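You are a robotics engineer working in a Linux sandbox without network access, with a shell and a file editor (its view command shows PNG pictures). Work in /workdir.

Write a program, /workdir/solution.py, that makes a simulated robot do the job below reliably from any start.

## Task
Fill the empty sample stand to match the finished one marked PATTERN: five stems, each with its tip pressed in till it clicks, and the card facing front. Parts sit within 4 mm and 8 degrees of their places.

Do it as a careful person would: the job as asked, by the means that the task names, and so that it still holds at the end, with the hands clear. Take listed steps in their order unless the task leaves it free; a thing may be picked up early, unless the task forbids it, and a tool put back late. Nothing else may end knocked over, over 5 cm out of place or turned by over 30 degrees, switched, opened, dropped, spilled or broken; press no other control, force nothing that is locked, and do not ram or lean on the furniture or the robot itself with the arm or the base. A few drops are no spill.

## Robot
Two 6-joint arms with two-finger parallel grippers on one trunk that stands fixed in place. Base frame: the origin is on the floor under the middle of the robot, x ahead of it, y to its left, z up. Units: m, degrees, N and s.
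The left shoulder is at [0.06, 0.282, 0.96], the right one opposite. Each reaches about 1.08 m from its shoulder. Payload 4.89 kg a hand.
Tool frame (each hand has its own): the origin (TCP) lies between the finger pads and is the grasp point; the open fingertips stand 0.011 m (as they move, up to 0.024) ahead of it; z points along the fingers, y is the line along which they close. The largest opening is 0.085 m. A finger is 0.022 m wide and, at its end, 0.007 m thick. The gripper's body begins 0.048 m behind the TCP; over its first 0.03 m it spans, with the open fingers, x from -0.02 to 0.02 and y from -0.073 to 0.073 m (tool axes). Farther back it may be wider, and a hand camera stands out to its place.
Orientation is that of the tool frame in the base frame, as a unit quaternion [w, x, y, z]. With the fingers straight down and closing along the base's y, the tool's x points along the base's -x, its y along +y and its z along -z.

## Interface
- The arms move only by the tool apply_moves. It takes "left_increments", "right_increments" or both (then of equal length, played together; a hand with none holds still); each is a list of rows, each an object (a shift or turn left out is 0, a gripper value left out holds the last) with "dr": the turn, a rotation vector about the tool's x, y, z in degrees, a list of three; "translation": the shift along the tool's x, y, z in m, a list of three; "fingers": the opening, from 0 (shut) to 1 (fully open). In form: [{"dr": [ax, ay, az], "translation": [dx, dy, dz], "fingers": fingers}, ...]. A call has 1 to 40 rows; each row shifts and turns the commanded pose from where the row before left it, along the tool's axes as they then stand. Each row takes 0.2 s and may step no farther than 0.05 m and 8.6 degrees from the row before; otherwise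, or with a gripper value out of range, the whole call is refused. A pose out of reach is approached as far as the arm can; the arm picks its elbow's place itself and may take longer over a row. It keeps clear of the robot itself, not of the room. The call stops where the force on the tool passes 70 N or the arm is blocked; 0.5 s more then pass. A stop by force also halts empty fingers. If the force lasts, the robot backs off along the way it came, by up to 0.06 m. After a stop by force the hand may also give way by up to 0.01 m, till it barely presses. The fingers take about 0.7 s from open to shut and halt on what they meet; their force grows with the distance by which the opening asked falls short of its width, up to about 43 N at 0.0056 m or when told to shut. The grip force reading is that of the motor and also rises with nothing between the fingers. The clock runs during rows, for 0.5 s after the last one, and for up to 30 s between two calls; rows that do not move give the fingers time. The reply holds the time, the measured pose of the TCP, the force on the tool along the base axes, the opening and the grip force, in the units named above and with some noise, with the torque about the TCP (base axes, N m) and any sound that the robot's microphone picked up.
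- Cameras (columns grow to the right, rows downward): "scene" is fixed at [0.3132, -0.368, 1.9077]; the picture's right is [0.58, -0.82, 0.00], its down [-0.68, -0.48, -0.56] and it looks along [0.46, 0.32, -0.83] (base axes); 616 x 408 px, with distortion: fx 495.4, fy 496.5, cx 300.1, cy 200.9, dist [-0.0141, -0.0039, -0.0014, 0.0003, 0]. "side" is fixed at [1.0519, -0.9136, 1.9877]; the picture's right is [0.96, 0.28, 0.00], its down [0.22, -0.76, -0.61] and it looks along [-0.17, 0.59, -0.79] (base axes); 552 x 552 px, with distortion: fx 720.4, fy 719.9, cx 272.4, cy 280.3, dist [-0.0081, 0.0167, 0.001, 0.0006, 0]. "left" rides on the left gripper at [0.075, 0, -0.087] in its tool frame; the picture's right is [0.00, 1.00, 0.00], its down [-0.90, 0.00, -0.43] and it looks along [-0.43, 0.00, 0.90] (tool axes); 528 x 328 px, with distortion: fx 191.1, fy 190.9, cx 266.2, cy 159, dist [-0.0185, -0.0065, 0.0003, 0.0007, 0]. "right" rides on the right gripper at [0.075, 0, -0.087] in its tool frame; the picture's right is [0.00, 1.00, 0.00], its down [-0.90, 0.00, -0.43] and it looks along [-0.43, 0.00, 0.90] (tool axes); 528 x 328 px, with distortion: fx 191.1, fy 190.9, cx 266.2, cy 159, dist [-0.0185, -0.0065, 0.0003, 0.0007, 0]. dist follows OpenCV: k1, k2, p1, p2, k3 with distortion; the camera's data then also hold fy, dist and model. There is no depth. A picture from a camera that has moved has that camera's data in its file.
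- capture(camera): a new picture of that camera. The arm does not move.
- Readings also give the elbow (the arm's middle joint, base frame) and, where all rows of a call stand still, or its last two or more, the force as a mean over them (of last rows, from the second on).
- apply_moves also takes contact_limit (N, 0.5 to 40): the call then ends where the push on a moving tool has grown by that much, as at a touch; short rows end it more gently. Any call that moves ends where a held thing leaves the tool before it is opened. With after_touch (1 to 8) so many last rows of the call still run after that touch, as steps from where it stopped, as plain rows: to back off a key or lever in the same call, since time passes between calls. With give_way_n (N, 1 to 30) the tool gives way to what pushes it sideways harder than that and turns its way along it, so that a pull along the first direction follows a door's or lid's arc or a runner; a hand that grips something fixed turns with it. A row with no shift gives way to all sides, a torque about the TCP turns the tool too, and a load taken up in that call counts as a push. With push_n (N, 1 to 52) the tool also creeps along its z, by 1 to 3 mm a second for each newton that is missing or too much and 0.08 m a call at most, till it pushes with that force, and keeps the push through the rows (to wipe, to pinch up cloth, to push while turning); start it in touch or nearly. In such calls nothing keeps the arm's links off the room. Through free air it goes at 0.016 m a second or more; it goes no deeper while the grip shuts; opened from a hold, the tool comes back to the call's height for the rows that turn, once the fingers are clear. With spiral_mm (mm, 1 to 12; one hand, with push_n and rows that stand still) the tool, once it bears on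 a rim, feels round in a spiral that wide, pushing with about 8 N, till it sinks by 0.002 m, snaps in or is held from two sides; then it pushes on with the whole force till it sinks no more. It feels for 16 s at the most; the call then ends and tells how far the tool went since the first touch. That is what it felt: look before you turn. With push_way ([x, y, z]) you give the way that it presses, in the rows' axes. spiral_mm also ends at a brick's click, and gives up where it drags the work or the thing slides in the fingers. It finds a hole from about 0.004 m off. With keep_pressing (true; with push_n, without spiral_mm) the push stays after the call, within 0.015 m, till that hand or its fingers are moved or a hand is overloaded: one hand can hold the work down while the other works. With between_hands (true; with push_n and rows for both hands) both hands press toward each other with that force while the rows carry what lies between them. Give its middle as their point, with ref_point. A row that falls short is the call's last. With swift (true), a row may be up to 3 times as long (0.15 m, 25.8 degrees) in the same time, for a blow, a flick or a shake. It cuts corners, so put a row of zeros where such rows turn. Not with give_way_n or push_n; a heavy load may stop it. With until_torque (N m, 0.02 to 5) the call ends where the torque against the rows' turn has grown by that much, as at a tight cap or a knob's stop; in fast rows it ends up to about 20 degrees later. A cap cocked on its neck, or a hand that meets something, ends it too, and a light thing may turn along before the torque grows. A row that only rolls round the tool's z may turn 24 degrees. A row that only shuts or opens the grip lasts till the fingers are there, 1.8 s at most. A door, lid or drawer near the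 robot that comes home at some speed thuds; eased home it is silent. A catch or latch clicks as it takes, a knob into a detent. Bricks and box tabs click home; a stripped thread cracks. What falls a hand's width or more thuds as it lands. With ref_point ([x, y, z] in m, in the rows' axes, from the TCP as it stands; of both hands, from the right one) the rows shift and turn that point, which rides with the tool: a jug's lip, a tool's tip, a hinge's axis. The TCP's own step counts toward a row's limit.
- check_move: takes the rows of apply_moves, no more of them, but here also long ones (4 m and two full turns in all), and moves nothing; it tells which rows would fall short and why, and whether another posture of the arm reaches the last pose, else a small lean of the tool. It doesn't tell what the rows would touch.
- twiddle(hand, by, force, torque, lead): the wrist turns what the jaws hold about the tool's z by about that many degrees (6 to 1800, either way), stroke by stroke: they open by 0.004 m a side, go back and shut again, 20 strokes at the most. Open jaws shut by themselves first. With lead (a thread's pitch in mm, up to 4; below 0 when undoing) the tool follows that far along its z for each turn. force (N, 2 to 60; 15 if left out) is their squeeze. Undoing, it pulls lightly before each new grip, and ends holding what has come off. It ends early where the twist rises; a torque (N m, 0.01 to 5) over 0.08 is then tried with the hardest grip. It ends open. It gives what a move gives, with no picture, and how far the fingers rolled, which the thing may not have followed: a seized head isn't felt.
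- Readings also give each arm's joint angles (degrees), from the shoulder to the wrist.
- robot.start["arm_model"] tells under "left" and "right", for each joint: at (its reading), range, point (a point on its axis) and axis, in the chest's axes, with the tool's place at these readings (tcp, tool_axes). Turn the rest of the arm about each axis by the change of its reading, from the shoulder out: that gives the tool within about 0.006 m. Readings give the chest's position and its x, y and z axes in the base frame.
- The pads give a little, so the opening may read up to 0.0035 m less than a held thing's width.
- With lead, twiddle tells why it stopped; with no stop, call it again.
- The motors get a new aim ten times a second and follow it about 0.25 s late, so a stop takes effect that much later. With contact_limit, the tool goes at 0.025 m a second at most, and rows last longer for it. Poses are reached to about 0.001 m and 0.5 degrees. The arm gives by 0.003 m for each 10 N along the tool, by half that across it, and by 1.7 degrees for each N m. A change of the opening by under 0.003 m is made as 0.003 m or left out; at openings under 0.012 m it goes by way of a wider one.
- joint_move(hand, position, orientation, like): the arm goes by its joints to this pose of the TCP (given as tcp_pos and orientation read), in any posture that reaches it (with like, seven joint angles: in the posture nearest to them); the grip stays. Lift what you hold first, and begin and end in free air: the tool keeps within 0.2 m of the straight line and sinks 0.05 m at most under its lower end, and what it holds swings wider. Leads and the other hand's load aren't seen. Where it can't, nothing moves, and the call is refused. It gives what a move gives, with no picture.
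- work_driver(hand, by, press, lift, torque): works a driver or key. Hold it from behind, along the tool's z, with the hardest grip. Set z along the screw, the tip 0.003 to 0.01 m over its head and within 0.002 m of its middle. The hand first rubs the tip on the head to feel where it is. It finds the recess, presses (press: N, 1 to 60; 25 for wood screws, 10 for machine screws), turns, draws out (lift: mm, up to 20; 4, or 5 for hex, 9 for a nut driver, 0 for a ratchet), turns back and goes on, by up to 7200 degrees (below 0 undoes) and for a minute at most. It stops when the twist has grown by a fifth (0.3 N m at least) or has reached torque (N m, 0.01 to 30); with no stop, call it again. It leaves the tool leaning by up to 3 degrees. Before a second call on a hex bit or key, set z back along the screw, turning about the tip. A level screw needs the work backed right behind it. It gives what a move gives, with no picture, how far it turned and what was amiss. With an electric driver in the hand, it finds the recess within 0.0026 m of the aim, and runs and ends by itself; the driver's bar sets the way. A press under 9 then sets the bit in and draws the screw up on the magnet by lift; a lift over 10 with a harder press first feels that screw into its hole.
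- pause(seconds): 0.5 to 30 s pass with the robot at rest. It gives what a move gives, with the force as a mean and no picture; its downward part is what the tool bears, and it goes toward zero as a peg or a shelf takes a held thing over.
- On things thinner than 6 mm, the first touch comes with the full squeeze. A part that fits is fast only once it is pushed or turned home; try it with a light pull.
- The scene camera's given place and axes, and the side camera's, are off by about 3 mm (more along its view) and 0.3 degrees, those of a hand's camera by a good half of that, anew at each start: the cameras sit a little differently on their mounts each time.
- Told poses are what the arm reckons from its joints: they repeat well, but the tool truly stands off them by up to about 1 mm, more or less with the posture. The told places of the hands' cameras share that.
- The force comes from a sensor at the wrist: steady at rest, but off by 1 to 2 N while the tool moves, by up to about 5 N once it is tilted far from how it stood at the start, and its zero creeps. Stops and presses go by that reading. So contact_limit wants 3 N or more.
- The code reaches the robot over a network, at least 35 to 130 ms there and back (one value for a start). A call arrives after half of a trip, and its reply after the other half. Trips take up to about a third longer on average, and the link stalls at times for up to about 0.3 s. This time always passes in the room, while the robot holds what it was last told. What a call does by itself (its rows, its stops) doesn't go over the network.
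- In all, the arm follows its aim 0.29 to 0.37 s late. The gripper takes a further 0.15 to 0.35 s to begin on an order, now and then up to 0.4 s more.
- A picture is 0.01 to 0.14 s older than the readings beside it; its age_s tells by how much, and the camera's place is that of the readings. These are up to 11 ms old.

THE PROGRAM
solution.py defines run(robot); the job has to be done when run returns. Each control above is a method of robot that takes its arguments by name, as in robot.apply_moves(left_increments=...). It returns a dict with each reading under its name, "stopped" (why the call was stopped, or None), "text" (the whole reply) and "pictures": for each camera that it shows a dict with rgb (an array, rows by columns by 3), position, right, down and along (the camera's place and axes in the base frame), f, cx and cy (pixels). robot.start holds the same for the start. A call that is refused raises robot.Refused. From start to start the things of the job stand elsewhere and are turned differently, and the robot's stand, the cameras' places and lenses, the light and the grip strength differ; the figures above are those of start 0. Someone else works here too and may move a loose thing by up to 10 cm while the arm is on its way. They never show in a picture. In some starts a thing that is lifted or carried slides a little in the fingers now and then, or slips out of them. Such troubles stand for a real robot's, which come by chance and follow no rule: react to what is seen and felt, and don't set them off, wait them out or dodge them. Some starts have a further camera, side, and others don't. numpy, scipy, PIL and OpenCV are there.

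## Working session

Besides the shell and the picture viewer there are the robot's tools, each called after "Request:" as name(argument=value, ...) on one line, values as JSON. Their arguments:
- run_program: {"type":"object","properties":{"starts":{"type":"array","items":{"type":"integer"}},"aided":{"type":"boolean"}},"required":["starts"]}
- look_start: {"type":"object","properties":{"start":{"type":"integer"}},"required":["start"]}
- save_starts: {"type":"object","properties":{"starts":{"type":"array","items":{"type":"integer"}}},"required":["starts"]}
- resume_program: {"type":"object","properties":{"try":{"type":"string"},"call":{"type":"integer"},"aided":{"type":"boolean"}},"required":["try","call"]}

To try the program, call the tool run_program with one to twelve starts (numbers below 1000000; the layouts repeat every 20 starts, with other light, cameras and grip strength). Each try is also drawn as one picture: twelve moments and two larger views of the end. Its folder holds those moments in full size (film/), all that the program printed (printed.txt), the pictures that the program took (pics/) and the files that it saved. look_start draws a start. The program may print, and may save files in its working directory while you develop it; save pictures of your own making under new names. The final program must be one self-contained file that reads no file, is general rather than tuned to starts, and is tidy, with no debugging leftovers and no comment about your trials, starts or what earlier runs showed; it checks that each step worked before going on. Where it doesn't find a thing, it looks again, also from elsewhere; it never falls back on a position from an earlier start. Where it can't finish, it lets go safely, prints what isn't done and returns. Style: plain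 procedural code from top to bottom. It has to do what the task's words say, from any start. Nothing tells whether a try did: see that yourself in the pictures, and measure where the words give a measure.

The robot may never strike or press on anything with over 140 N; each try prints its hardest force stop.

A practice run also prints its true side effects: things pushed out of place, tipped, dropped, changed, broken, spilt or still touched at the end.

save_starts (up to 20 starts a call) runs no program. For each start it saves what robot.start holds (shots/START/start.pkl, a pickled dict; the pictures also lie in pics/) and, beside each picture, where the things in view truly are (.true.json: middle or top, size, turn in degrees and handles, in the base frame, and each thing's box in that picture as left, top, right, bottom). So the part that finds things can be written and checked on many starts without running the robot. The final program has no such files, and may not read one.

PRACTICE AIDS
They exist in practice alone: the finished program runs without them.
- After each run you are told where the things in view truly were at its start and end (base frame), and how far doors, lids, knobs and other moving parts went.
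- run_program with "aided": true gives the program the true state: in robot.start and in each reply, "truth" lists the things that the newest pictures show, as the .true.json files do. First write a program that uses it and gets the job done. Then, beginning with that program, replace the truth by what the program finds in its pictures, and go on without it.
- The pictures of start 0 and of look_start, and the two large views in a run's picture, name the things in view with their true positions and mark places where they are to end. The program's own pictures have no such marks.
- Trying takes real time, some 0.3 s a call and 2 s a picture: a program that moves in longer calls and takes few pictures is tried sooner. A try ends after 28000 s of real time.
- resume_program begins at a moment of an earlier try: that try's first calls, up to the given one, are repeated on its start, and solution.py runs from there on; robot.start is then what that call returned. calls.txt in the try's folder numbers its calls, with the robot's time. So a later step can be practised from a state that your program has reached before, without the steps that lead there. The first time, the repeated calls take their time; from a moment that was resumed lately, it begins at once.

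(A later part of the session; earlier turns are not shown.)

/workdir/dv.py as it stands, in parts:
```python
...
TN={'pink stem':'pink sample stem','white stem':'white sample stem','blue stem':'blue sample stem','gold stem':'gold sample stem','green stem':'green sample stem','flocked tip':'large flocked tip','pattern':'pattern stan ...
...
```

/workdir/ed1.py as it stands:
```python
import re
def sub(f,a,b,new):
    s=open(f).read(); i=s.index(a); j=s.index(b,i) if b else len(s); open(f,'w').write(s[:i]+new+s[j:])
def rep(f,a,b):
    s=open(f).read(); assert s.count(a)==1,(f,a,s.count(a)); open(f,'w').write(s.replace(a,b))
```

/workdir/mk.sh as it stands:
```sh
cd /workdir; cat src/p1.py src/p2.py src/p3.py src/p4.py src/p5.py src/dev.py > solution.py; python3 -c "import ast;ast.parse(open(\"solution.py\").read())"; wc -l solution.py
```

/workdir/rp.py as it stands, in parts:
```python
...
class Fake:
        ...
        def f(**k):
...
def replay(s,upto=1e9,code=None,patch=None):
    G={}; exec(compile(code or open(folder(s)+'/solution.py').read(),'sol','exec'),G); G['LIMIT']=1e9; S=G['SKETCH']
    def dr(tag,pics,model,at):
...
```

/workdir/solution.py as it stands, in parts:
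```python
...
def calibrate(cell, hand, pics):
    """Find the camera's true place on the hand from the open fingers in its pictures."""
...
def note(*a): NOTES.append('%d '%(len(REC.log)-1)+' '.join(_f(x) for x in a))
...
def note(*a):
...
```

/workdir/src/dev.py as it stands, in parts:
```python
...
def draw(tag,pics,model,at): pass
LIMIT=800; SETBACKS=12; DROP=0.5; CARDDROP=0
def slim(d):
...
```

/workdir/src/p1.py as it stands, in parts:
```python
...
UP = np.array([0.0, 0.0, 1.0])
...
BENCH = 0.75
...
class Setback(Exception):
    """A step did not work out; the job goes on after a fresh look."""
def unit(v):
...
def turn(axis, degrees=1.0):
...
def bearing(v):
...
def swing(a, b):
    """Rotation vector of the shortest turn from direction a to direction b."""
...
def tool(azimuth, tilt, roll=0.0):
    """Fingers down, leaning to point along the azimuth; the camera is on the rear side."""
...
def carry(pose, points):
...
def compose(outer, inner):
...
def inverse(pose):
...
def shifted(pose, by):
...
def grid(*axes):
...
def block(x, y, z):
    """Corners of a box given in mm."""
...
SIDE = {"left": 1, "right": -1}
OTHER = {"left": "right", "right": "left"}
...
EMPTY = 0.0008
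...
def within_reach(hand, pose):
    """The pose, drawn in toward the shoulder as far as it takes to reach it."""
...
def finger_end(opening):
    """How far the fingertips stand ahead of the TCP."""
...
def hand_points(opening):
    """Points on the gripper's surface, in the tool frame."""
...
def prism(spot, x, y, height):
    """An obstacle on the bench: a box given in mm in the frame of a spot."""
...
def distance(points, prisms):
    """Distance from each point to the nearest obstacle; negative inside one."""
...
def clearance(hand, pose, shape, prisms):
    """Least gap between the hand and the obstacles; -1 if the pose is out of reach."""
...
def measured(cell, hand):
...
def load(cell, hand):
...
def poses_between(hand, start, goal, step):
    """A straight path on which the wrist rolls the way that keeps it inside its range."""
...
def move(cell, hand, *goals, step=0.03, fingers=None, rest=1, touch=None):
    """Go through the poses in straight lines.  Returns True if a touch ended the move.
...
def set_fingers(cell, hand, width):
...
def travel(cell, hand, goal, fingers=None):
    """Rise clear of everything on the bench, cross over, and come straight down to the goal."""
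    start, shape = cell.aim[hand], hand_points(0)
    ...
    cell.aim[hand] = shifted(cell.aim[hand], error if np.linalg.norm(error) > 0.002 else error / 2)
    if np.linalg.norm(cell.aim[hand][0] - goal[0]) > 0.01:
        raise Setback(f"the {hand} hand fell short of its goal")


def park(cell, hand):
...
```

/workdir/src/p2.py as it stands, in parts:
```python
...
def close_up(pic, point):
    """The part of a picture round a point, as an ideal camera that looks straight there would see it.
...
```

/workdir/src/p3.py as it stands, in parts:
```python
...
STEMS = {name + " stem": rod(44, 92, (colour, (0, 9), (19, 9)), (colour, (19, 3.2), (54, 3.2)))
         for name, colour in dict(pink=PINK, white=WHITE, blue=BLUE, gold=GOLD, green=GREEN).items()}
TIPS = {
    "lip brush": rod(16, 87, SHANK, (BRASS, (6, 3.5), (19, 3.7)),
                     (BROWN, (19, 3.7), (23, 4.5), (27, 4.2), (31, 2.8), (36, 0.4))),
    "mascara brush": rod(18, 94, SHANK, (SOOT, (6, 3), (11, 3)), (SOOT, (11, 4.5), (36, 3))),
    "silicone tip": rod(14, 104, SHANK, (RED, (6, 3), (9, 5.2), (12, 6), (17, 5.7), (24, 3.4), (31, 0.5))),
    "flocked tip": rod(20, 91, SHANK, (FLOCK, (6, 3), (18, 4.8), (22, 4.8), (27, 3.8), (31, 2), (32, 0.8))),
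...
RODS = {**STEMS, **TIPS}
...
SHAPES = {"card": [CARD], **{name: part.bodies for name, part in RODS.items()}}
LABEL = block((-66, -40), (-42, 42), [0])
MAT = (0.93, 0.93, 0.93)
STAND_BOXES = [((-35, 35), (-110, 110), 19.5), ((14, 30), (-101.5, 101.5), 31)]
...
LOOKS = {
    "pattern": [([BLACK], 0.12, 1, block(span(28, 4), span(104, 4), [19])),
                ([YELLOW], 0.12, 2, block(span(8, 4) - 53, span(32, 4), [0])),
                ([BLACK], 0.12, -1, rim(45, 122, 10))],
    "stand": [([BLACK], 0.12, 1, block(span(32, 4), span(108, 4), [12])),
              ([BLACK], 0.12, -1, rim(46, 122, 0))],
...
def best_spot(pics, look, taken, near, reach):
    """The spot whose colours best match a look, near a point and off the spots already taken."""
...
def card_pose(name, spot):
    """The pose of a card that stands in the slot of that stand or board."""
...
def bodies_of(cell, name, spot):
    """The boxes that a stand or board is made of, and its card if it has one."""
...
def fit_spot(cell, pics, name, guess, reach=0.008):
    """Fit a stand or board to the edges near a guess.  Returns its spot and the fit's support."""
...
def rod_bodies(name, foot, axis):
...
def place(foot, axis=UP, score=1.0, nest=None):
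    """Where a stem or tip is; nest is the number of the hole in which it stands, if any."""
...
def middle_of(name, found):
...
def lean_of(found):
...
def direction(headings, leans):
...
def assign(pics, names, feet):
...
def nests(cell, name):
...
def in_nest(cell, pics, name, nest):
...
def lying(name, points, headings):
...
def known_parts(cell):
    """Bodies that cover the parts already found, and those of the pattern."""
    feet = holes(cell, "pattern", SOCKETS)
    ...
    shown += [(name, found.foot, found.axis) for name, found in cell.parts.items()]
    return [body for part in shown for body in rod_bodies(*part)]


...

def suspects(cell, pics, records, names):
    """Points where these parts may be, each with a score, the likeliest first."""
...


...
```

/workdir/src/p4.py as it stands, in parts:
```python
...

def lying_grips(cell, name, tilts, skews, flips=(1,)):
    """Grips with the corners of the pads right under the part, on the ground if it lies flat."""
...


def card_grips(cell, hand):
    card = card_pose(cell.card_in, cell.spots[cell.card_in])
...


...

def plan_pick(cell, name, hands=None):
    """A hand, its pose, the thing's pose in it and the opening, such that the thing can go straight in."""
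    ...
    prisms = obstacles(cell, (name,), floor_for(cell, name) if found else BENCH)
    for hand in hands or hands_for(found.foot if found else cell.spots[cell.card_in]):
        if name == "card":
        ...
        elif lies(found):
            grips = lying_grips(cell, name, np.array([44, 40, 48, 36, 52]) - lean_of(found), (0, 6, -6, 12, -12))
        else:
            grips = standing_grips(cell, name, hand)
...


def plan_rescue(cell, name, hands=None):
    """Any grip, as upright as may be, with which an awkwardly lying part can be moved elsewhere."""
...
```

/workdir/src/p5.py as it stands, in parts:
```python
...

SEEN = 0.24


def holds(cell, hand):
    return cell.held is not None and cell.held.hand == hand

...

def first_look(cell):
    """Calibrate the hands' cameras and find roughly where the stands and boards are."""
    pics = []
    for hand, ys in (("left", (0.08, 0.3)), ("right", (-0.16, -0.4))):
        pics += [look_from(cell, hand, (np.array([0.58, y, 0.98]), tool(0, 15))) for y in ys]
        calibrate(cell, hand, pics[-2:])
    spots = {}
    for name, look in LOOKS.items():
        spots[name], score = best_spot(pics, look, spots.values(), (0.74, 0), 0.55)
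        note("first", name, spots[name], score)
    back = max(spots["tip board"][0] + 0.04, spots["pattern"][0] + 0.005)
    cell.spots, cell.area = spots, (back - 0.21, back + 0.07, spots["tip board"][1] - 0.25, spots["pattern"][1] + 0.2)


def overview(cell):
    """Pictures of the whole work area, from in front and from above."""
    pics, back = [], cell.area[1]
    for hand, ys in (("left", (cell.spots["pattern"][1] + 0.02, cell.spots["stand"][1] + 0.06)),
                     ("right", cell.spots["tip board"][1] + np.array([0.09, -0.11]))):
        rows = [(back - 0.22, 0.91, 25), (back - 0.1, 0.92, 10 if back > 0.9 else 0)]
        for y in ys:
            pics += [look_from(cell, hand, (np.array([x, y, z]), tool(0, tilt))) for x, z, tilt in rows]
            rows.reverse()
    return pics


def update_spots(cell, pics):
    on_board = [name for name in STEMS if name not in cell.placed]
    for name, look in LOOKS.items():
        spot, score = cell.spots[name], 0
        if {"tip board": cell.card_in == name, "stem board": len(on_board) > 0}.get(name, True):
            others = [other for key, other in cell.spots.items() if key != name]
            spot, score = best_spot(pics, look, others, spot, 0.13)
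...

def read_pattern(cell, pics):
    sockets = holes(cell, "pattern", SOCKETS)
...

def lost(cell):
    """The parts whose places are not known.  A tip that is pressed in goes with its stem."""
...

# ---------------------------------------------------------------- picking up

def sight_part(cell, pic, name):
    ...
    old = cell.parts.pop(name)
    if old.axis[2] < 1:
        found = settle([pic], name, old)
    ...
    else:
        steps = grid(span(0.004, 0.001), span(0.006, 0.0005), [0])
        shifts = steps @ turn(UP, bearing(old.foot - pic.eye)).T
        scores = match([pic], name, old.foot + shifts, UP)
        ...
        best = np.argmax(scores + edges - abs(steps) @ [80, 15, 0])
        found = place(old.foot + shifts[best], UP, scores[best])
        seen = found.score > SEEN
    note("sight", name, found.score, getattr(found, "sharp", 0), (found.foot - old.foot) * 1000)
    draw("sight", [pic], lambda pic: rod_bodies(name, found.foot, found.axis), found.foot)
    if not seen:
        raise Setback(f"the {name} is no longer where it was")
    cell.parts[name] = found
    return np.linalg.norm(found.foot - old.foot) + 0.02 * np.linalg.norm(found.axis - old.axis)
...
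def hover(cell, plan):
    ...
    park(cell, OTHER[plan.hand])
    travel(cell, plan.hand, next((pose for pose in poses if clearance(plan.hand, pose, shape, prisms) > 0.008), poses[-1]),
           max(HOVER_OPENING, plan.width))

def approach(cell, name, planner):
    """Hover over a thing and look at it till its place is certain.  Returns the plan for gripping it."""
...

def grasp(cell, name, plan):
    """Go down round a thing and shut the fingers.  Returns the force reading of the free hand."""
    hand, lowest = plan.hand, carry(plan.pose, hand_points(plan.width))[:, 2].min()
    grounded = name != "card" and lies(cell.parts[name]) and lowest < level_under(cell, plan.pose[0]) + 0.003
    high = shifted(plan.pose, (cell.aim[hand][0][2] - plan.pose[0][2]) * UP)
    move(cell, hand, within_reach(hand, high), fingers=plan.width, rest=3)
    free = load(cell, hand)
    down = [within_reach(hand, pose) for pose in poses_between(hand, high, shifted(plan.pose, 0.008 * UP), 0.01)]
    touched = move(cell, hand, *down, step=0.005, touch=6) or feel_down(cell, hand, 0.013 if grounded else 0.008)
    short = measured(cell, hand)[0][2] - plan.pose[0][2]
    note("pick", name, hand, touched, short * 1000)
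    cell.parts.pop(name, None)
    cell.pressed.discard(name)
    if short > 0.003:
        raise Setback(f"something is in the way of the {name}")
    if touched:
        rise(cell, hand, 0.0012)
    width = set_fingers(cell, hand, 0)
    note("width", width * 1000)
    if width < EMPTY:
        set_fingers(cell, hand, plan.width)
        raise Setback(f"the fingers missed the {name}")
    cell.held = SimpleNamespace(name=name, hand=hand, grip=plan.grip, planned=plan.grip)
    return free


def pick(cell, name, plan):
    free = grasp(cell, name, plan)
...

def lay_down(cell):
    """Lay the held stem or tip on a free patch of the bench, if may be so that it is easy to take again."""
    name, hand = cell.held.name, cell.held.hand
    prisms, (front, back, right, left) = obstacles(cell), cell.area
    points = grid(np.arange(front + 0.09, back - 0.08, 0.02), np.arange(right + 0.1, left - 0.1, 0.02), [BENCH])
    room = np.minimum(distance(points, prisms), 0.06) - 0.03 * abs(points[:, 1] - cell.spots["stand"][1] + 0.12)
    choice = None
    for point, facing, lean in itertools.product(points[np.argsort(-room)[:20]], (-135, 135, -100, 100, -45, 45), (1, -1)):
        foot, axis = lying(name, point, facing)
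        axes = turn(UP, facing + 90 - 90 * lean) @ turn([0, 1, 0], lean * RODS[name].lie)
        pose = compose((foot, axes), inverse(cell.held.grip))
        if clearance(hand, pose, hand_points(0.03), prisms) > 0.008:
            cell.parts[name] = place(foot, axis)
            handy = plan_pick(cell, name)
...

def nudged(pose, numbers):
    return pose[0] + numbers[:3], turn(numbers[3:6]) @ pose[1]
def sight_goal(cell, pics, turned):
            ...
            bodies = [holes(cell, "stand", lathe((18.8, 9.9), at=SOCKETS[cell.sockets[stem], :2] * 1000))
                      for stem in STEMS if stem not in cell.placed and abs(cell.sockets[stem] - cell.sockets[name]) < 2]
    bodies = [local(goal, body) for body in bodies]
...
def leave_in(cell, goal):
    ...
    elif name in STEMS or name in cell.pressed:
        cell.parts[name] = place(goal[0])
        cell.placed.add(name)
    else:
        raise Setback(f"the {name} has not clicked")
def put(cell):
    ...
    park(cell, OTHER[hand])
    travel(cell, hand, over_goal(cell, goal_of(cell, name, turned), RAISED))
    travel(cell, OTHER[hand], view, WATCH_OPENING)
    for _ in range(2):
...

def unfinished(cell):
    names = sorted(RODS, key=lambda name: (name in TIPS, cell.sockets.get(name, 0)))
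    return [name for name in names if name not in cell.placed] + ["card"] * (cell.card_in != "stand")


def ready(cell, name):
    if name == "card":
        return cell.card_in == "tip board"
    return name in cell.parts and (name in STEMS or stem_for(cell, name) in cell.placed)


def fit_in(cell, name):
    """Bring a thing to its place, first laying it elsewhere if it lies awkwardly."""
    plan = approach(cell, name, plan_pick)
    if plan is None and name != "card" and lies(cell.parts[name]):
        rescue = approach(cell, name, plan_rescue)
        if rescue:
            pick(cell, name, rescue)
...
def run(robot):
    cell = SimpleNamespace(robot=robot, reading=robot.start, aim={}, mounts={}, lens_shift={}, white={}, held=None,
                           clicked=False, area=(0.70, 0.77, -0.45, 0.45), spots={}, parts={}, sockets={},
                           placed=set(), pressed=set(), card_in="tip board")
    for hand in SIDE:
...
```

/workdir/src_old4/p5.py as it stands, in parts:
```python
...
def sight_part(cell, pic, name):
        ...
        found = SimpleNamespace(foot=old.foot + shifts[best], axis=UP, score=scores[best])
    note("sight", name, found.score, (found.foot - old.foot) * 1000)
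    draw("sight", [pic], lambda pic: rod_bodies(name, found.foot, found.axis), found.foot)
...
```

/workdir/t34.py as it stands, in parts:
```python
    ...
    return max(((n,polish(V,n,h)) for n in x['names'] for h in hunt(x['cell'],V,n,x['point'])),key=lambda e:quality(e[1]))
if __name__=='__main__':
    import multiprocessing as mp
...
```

```bash
cd /workdir; cat > e11.py <<'EOF'
from ed1 import *
p1,p3,p4,p5='src/p1.py','src/p3.py','src/p4.py','src/p5.py'
rep(p1,'''    """Rise clear of everything on the bench, cross over, and come straight down to the goal."""''',
'''    """Rise clear of everything on the bench, cross over, and come straight down.  Tells if the goal was reached."""''')
rep(p1,'''    if np.linalg.norm(cell.aim[hand][0] - goal[0]) > 0.01:
        raise Setback(f"the {hand} hand fell short of its goal")
''','''    return np.linalg.norm(cell.aim[hand][0] - goal[0]) < 0.01
''')
rep(p3,'''    """Bodies that cover the parts already found, and those of the pattern."""''','''    """Bodies that cover the parts already found, those of the pattern, and the cards."""''')
rep(p3,'''    return [body for part in shown for body in rod_bodies(*part)]
''','''    cards = [body for name, spot in cell.spots.items() for body in bodies_of(cell, name, spot)[2:]]
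    return [body for part in shown for body in rod_bodies(*part)] + cards
''')
sub(p4,'def lying_grips(','def card_grips(','''def lying_grip(cell, name, height, tilt, skew, flip=1, slide=0.0, least=0.0):
    """A grip at a height along a part, with the corners of the pads right under it.

    A part that is taken a little askew turns square as the fingers shut; one taken by its ends does not."""
    found, part = cell.parts[name], RODS[name]
    azimuth, endwise = bearing(found.axis) + 90 - 90 * flip, abs(skew) > 50
    axes = tool(azimuth + skew, flip * tilt)
    x, y, _ = (np.outer(part.heights - height, found.axis * [1, 1, 0]) @ tool(azimuth + skew, 0)).T
    thick = 2 * (abs(y) + part.radii * np.cos(np.radians(skew)))[abs(x) < 0.016].max()
    corner = [0.011 * np.sign(flip * tilt) + slide, 0, finger_end(thick if endwise else 0)]
    floor = np.r_[(found.foot + height * found.axis)[:2], floor_for(cell, name) + 0.001]
    shut = axes if endwise else tool(azimuth, flip * tilt)
    attitude = turn(UP, azimuth) @ turn([0, 1, 0], flip * lean_of(found))
    grip = compose(inverse((floor - shut @ corner, shut)), (found.foot, attitude))
    return (floor - axes @ corner, axes), grip, round(max(thick + 0.008, least), 3)


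''')
rep(p4,'''            grips = lying_grips(cell, name, np.array([44, 40, 48, 36, 52]) - lean_of(found), (0, 6, -6, 12, -12))
''','''            grips = (lying_grip(cell, name, RODS[name].grip, angle - lean_of(found), skew, least=0.022)
                     for skew in (0, 6, -6, 12, -12) for angle in (44, 40, 48, 36, 52))
''')
rep(p4,'def plan_pick(cell, name, hands=None):','def plan_pick(cell, name):')
rep(p4,'for hand in hands or hands_for(found.foot if found','for hand in hands_for(found.foot if found')
sub(p4,'def plan_rescue(',None,'''def plan_rescue(cell, name):
    """The handiest grip with which an awkwardly placed part can be moved elsewhere.

    Tight grips are risked only once the card is out of the way; after each miss the choice varies."""
    part, prisms = RODS[name], obstacles(cell, (name,), floor_for(cell, name))
    heights = [(part.grip, 0), (part.grip - 0.007, 0.3), (part.grip + 0.006, 0.4)] + [(0.01, 0.2)] * (name in STEMS)
    options = [(cost + abs(tilt) / 50 + abs(skew) / 35, height, tilt, skew, 0) for height, cost in heights
               for tilt in span(45, 15) for skew in span(30, 15)]
    options += [(1.3 + abs(90 - abs(skew)) / 40 + cost, part.length / 2, tilt, skew, slide)
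                for tilt, slide, cost in ((0, 0, 0), (0, 0.007, 0.3), (0, -0.007, 0.3), (30, 0, 0.5), (-30, 0, 0.5))
                for skew in (90, 75, -75, 62, -62)]
    best, merit, random = None, -np.inf, np.random.default_rng(len(cell.misses))
    for hand, flip, (cost, height, tilt, skew, slide) in itertools.product(SIDE, (1, -1), options):
        cost += 0.2 * hands_for(cell.parts[name].foot).index(hand) + random.uniform(0, 0.2 * len(cell.misses))
        if 2 - cost > merit:
            pose, grip, width = lying_grip(cell, name, height, tilt, skew, flip, slide)
            room = clearance(hand, pose, hand_points(width), prisms)
            if room > (-0.002 if cell.card_in == "stand" else 0.002) and 400 * min(room, 0.005) - cost > merit:
                best = SimpleNamespace(hand=hand, pose=pose, grip=grip, width=width)
                merit = 400 * min(room, 0.005) - cost
    return best


def plan_lay(cell):
    """The hand's pose that lays the held part as flat as may be on a free patch of the bench, and that patch.

    Ways of lying from which the part can go straight to its place are preferred."""
    name, hand, grip = cell.held.name, cell.held.hand, cell.held.grip
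    prisms, (front, back, right, left) = obstacles(cell), cell.area
    points = grid(np.arange(front + 0.09, back - 0.08, 0.02), np.arange(right + 0.1, left - 0.1, 0.02), [BENCH])
    room = np.minimum(distance(points, prisms), 0.06) - 0.03 * abs(points[:, 1] - cell.spots["stand"][1] + 0.12)
    shape = np.vstack([hand_points(0.012), carry(grip, np.vstack(SHAPES[name]))])
    choice = None
    for share in (1, 0.7, 0.4, 0):
        for point, azimuth in itertools.product(points[np.argsort(-room)[:16]], (45, -45, 80, -80, 135, -135, 0)):
            axis = tool(azimuth, 0) @ grip[1][:, 2]
            axes = turn(swing(axis, direction(bearing(axis), RODS[name].lie)), share) @ tool(azimuth, 0)
            middle = axes @ carry(grip, UP * RODS[name].length / 2)
            pose = point - np.r_[middle[:2], (shape @ axes[2]).min()], axes
            if clearance(hand, pose, hand_points(0.05), [box for box in prisms]) > 0.008:
                laid = SimpleNamespace(**{**vars(cell), "parts": {**cell.parts, name: place(*lying(name, point, bearing(axis)))}})
                if share < 1 or plan_pick(laid, name):
                    return pose, point
                choice = choice or (pose, point)
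        if choice:
            return choice
    raise Setback(f"there is no room to lay the {name} down")
'''.replace('[box for box in prisms]','prisms'))

sub(p5,'SEEN = 0.24','def holds(','''SEEN = 0.24
SURE, FAIR = 1.05, 0.75


''')
sub(p5,'def first_look(','def read_pattern(','''def first_look(cell):
    """Calibrate the hands' cameras, find the stands and boards roughly, and choose where to survey them from."""
    pics = []
    for hand, ys in (("left", (0.08, 0.3)), ("right", (-0.16, -0.4))):
        pics += [look_from(cell, hand, (np.array([0.58, y, 0.98]), tool(0, 15))) for y in ys]
        calibrate(cell, hand, pics[-2:])
    spots = {}
    for name, look in LOOKS.items():
        spots[name], score = best_spot(pics, look, spots.values(), (0.74, 0), 0.55)
        note("first", name, spots[name], score)
    back = max(spots["tip board"][0] + 0.04, spots["pattern"][0] + 0.005) + 0.07
    cell.spots, cell.area = spots, (back - 0.28, back, spots["tip board"][1] - 0.25, spots["pattern"][1] + 0.2)
    for hand, ys in (("left", (spots["pattern"][1] + 0.02, spots["stand"][1] + 0.06)),
                     ("right", spots["tip board"][1] + np.array([0.09, -0.11]))):
        rows = [(back - 0.22, 0.91, 25), (back - 0.1, 0.92, 10 if back > 0.9 else 0)]
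        for y, way in zip(ys, (1, -1)):
            cell.stations += [(hand, (np.array([x, y, z]), tool(0, tilt))) for x, z, tilt in rows[::way]]


def update_spots(cell, pics):
    stocked = not cell.sockets or any(name in STEMS and found.nest in range(5) for name, found in cell.parts.items())
    for name, look in LOOKS.items():
        spot, score = cell.spots[name], 0
        if {"tip board": cell.card_in == name, "stem board": stocked}.get(name, True):
            others = [other for key, other in cell.spots.items() if key != name]
            spot, score = best_spot(pics, look, others, spot, 0.13)
        nearest = sorted(pics, key=lambda pic: np.linalg.norm(pic.eye[:2] - spot[:2] + [0.08, 0]))[:3]
        cell.spots[name], support = fit_spot(cell, nearest, name, spot)
        note("spot", name, cell.spots[name], score, support)


''')
sub(p5,'def lost(cell)','# ---------------------------------------------------------------- picking up','''def look_round(cell, point):
    """Pictures of a point from above and from both sides."""
    above = [(0, 10), (0, -12), (90, 15), (-90, 15), (0, 0), (0, 30), (45, 30), (-45, 30)]
    aside = [[(side * azimuth, slope) for slope in (38, 28) for azimuth in (60, 90, 30, 120, 150, 0)] for side in (1, -1)]
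    pics = []
    for lines in (above, *aside):
        lines = [line for line in lines if all(tool(*line)[:, 2] @ unit(point - pic.eye) < 0.92 for pic in pics)]
        pic = look_at(cell, point, close_views(lines), [pics[0].hand, OTHER[pics[0].hand]] if pics else None)
        pics += [pic] if pic else []
    return pics


def at_goal(cell, name):
    return name in cell.parts and cell.parts[name].nest == 5 + cell.sockets[name]


def done(cell, name):
    if name == "card":
        return cell.card_in == "stand"
    return at_goal(cell, name) and (name in STEMS or name in cell.pressed)


def lost(cell):
    """The parts whose places are not known.  A tip that is pressed in goes with its stem."""
    return [name for name in RODS if name not in cell.parts and not (cell.held and cell.held.name == name)
            and not (name in cell.pressed and not done(cell, stem_for(cell, name)))]


def doubt(cell, point):
    """How much it counts against a point that the fingers have shut on nothing there."""
    return 0.2 * sum(np.linalg.norm(point - miss) < 0.015 for miss in cell.misses)


def inspect(cell, point):
    """Look closely at a point and note the lost parts that are surely there.  Returns the doubtful fits."""
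    pics, fits = look_round(cell, point + 0.008 * UP), []
    while pics and lost(cell):
        views = [close_up(pic, point + 0.01 * UP) for pic in screened(pics, known_parts(cell))]
        fits = [(name, identify(cell, views, name, point)) for name in lost(cell)]
        for name, found in fits:
            found.score -= doubt(cell, middle_of(name, found)) + 0.2 * (len(pics) == 1)
        name, found = max(fits, key=lambda entry: entry[1].score)
        note("fits", len(pics), [(key[:3], fitted.score) for key, fitted in fits], name, middle_of(name, found), found.axis, found.nest)
        if found.score < SURE:
            return fits
        cell.parts[name] = found
    return []


def search(cell, pics, records):
    """Look closely at the likeliest places for the lost parts, then at the rear and the front of the bench."""
    front, back, right, left = cell.area
    checked, doubtful = [], []
    for rows in ((), (back - 0.025, front + 0.07)):
        if rows and lost(cell):
            points = grid(rows, np.arange(right + 0.08, left - 0.1, 0.16), [BENCH + 0.02])
            pics = [look_at(cell, point, close_views([(0, 5), (0, -10), (0, 20)], [0.2]))
                    for point in points[np.argsort(points[:, 1])]]
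            pics = [pic for pic in pics if pic]
            records = [scenery(cell, pic) for pic in pics]
        if not (pics and lost(cell)):
            break
        chances = len(lost(cell)) + 3
        ranked = [(score - doubt(cell, point), point) for score, point in suspects(cell, pics, records, lost(cell))]
        note("suspects", [np.r_[score, point[:2]] for score, point in ranked[:6]])
        for score, point in sorted(ranked, key=lambda entry: -entry[0]):
            if chances and lost(cell) and score > 0.3 and all(np.hypot(*(point - other)[:2]) > 0.02 for other in checked):
                chances -= 1
                checked.append(point)
                doubtful += inspect(cell, point)
    for name, found in sorted(doubtful, key=lambda entry: -entry[1].score):
        if name in lost(cell) and found.score > FAIR:
            cell.parts[name] = found


def survey(cell):
    """Look over the bench: where the stands, boards and parts are, and what is in place."""
    if not cell.spots:
        first_look(cell)
    pics = [look_from(cell, *station) for station in cell.stations]
    update_spots(cell, pics)
    if not cell.sockets:
        measure_area(cell, pics)
        read_pattern(cell, pics)
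        for names in (STEMS, TIPS):
            feet = nests(cell, next(iter(names)))[:5]
            cell.parts.update({name: place(feet[nest], nest=nest) for name, (nest, _) in assign(pics, names, feet).items()})
    note("card", [card_shows(pics, card_pose(name, cell.spots[name])) for name in ("tip board", "stand")])
    standing = {name: in_nest(cell, pics, name, found.nest) for name, found in cell.parts.items() if found.nest is not None}
    note("standing", [(name[:3], found.score) for name, found in standing.items()])
    cell.parts = {name: found for name, found in {**cell.parts, **standing}.items() if found.score > SEEN}
    if not cell.held:
        cell.records = cell.records or [scenery(cell, pic) for pic in pics]
        search(cell, pics, cell.records)
        if not lost(cell):
            cell.records = screened(pics, known_parts(cell), 4)


''')
sub(p5,'    if old.axis[2] < 1:','    else:\n        steps = grid(span(0.004','''    if old.nest is None:
        found = settle([close_up(pic, middle_of(name, old))], name, old)
        seen = found.score > FAIR - 0.1
''')
rep(p5,'found = place(old.foot + shifts[best], UP, scores[best])','found = place(old.foot + shifts[best], UP, scores[best], old.nest)')
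rep(p5,'found.score, getattr(found, "sharp", 0), (found','found.score, (found')
rep(p5,'''    if not seen:
        raise''','''    if not seen:
        cell.misses.append(middle_of(name, old))
        raise''')
sub(p5,'    travel(cell, plan.hand, next((pose','def approach(','''    pose = next((pose for pose in poses if clearance(plan.hand, pose, shape, prisms) > 0.008), poses[-1])
    if not travel(cell, plan.hand, pose, max(HOVER_OPENING, plan.width)):
        raise Setback(f"the {plan.hand} hand fell short of its goal")


''')
sub(p5,'def grasp(','def pick(','''def grasp(cell, name, plan):
    """Go down round a thing and shut the fingers.  Returns the force reading of the free hand."""
    hand = plan.hand
    high = shifted(plan.pose, (cell.aim[hand][0][2] - plan.pose[0][2]) * UP)
    move(cell, hand, within_reach(hand, high), fingers=plan.width, rest=3)
    free = load(cell, hand)
    down = [within_reach(hand, pose) for pose in poses_between(hand, high, shifted(plan.pose, 0.008 * UP), 0.01)]
    touched = move(cell, hand, *down, step=0.005, touch=6) or feel_down(cell, hand, 0.008)
    short = measured(cell, hand)[0][2] - plan.pose[0][2]
    note("pick", name, hand, touched, short * 1000)
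    found = cell.parts.pop(name, None)
    cell.pressed.discard(name)
    if touched:
        rise(cell, hand, 0.0012)
    width = set_fingers(cell, hand, 0) if short < 0.003 else 0
    note("width", width * 1000)
    if not EMPTY < width < plan.width - 0.005:
        cell.misses += [middle_of(name, found)] if found else []
        set_fingers(cell, hand, plan.width)
        raise Setback(f"the fingers did not get hold of the {name}")
    cell.held = SimpleNamespace(name=name, hand=hand, grip=plan.grip, planned=plan.grip)
    return free


''')
sub(p5,'def lay_down(','def nudged(','''def lay_down(cell):
    """Lay the held stem or tip on the bench, and see how it comes to lie."""
    hand, (pose, point) = cell.held.hand, plan_lay(cell)
    park(cell, OTHER[hand])
    travel(cell, hand, shifted(pose, 0.04 * UP))
    feel_down(cell, hand, 0.048)
    rise(cell, hand, 0.001)
    release(cell)
    rise(cell, hand, 0.02)
    inspect(cell, point)


''')
rep(p5,'if stem not in cell.placed and abs','if not done(cell, stem) and abs')
rep(p5,'''        cell.parts[name] = place(goal[0])
        cell.placed.add(name)
''','''        cell.parts[name] = place(goal[0], nest=5 + cell.sockets[name])
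''')
rep(p5,'''    travel(cell, hand, over_goal(cell, goal_of(cell, name, turned), RAISED))
''','''    if not travel(cell, hand, over_goal(cell, goal_of(cell, name, turned), RAISED)):
        raise Setback(f"the {hand} hand fell short of its goal")
''')
sub(p5,'def unfinished(','def fit_in(','''def unfinished(cell):
    """What is still to do, in order: stems, tips, card; of each kind, first what has strayed onto the stand."""
    def rank(name):
        stray = name in cell.parts and distance(cell.parts[name].foot[None] * [1, 1, 0],
                                                [prism(cell.spots["stand"], *STAND_BOXES[0])]) < 0.01
        return name in TIPS, not stray, cell.sockets.get(name, 0)

    return [name for name in [*sorted(RODS, key=rank), "card"] if not done(cell, name)]


def ready(cell, name):
    if name == "card":
        return cell.card_in == "tip board"
    return name in cell.parts and (name in STEMS or done(cell, stem_for(cell, name)))


''')
rep(p5,'''spots={}, parts={}, sockets={},
                           placed=set(), pressed=set(), card_in="tip board")''','''spots={}, parts={}, sockets={},
                           stations=[], records=[], misses=[], pressed=set(), card_in="tip board")''')
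EOF
python3 e11.py; sh mk.sh; python3 -m pyflakes solution.py 2>/dev/null | head; cat > t37.py <<'E'
# first-survey suspects against truth, from recorded runs
from rp import *
import multiprocessing as mp
code=open('solution.py').read()
def one(d):
    out=[]
    def patch(G):
        def search(cell,pics,records):
            T=G['REC'].truth; L=G['lost'](cell); S=G['suspects'](cell,pics,records,L); s=''
            for sc,p in S[:len(L)+3]:
                e,n=min((np.hypot(*(p-T[TN.get(n,n)]['centre'])[:2]),n) for n in L)
                s+=' %s %.2f(%s)'%(n[:3].upper() if e<0.025 else '---',sc,int(e*1000) if e<0.025 else '%.2f,%.2f'%(p[0]-cell.area[1],p[1]))
            out.append('%s %d:%s'%(d[-3:],len(L),s)); raise Stop
        G['search']=search
    replay(d,code=code,patch=patch); return out
if __name__=='__main__':
    cv2.setNumThreads(1)
    for o in mp.Pool(2).map(one,[d for r in sys.argv[1:] for d in sorted(glob.glob(f'runs/{r}_start*'))],1): print(*o)
E
time OMP_NUM_THREADS=1 python3 t37.py 028 029
```

```text
1902 solution.py
140 3: LIP 1.45(7) SIL 1.43(4) MAS 1.20(8) --- 0.70(-0.12,0.24) --- 0.66(-0.12,0.13) --- 0.59(-0.01,0.07)
141 3: LIP 1.50(5) SIL 1.46(2) --- 0.73(-0.13,0.30) --- 0.65(-0.13,0.19) --- 0.56(-0.02,0.11) --- 0.54(-0.02,0.13)
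142 2: MAS 1.50(10) MAS 1.50(6) LIP 1.45(5) --- 0.74(-0.13,0.30) --- 0.67(-0.13,0.20)
144 3: SIL 1.38(1) LIP 1.34(9) MAS 1.22(8) --- 0.73(-0.03,-0.09) --- 0.70(-0.12,0.36) --- 0.65(-0.12,0.26)
145 3: MAS 1.76(3) LIP 1.35(8) SIL 1.32(10) --- 0.73(-0.12,0.23) --- 0.64(-0.13,0.13) --- 0.56(-0.02,0.06)
146 2: MAS 1.62(6) LIP 1.44(8) --- 0.71(-0.12,0.40) --- 0.67(-0.13,0.29) --- 0.47(-0.02,0.22)
147 3: MAS 1.59(6) SIL 1.40(3) LIP 1.37(7) --- 0.70(-0.14,0.41) --- 0.69(-0.13,0.31) --- 0.58(-0.01,0.26)
148 2: MAS 1.57(4) --- 0.84(-0.01,0.01) --- 0.75(-0.01,0.06) LIP 0.72(2) --- 0.71(-0.12,0.34)










real	0m45.353s
user	1m23.676s
sys	0m3.595s
```

```bash
cd /workdir; cat > t38.py <<'E'
from rp import *
from PIL import Image
code=open('solution.py').read()
def patch(G):
    def search(cell,pics,records):
        T=[]
        for p,r in zip(pics,records):
            im=np.uint8(np.clip(p.image*200,0,255)); im[...,2]=np.where(r.mask>0.5,np.minimum(im[...,2].astype(int)+70,255),im[...,2])
            for s,pt in G['suspects'](cell,pics,records,G['lost'](cell))[:6] if p is pics[0] else S:
                cv2.circle(im,tuple(int(v) for v in G['project'](p,pt)),8,(255,0,0),1); p is pics[0] and S.append((s,pt))
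            T.append(im[::-1,::-1])
        Image.fromarray(np.vstack([np.hstack(T[i:i+3]) for i in (0,3)])).save('v/a.png'); raise Stop
    G['search']=search
S=[]
G=replay(sys.argv[1],code=code,patch=patch); print(G['NOTES'][-3:])
E
python3 t38.py runs/029_start150 | cut -c1-600; python3 t38.py runs/028_start148 >/dev/null
```

```text
replay stops at 3
['2 END real 0.024 cpu 0.024 sim 5.8']
```

View /workdir/v/a.png

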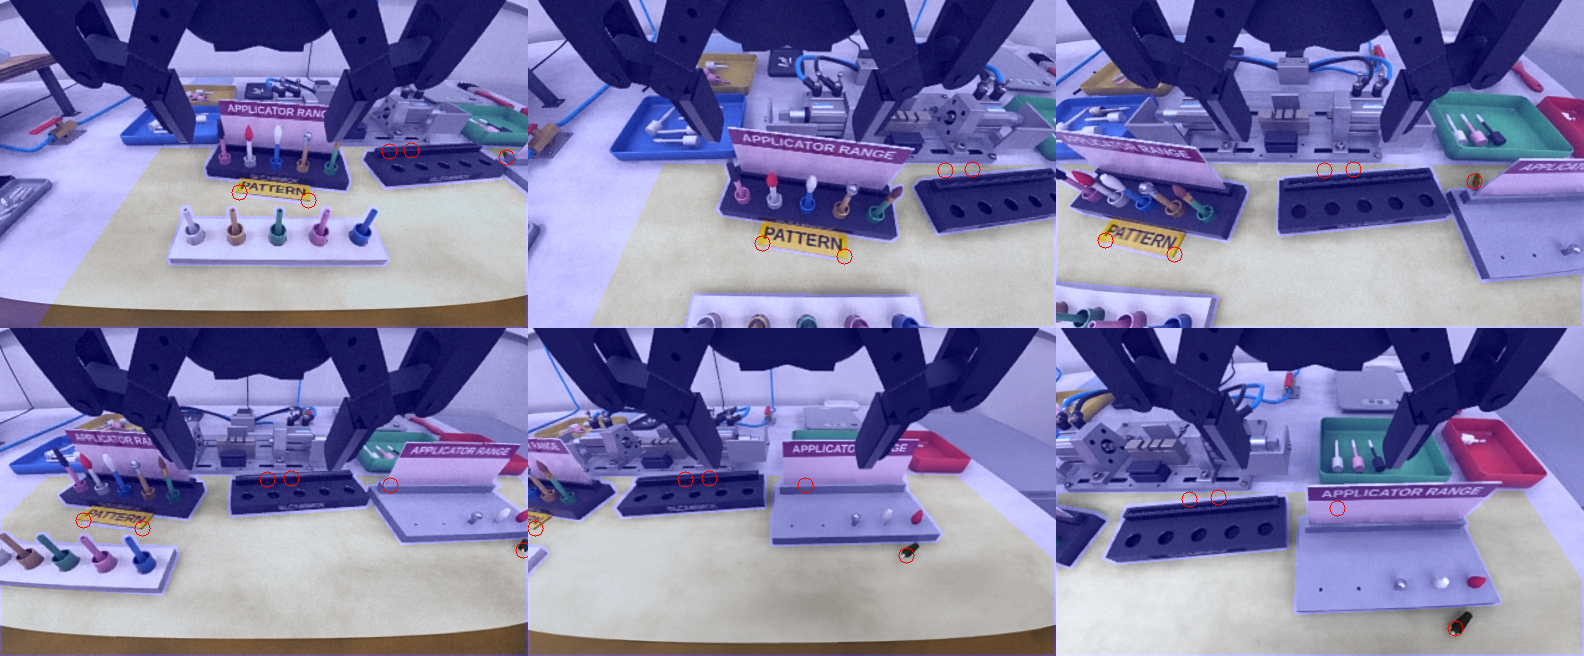

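```bash
cd /workdir; python3 - <<'E'
from ed1 import *
rep('src/p3.py','LABEL = block((-66, -40), (-42, 42), [0])','LABEL = block((-72, -36), (-60, 60), [0])')
rep('src/dev.py','LIMIT=800; SETBACKS=12; DROP=0.5','LIMIT=1100; SETBACKS=12; DROP=0.35')
E
sh mk.sh
```

```text
1902 solution.py
```

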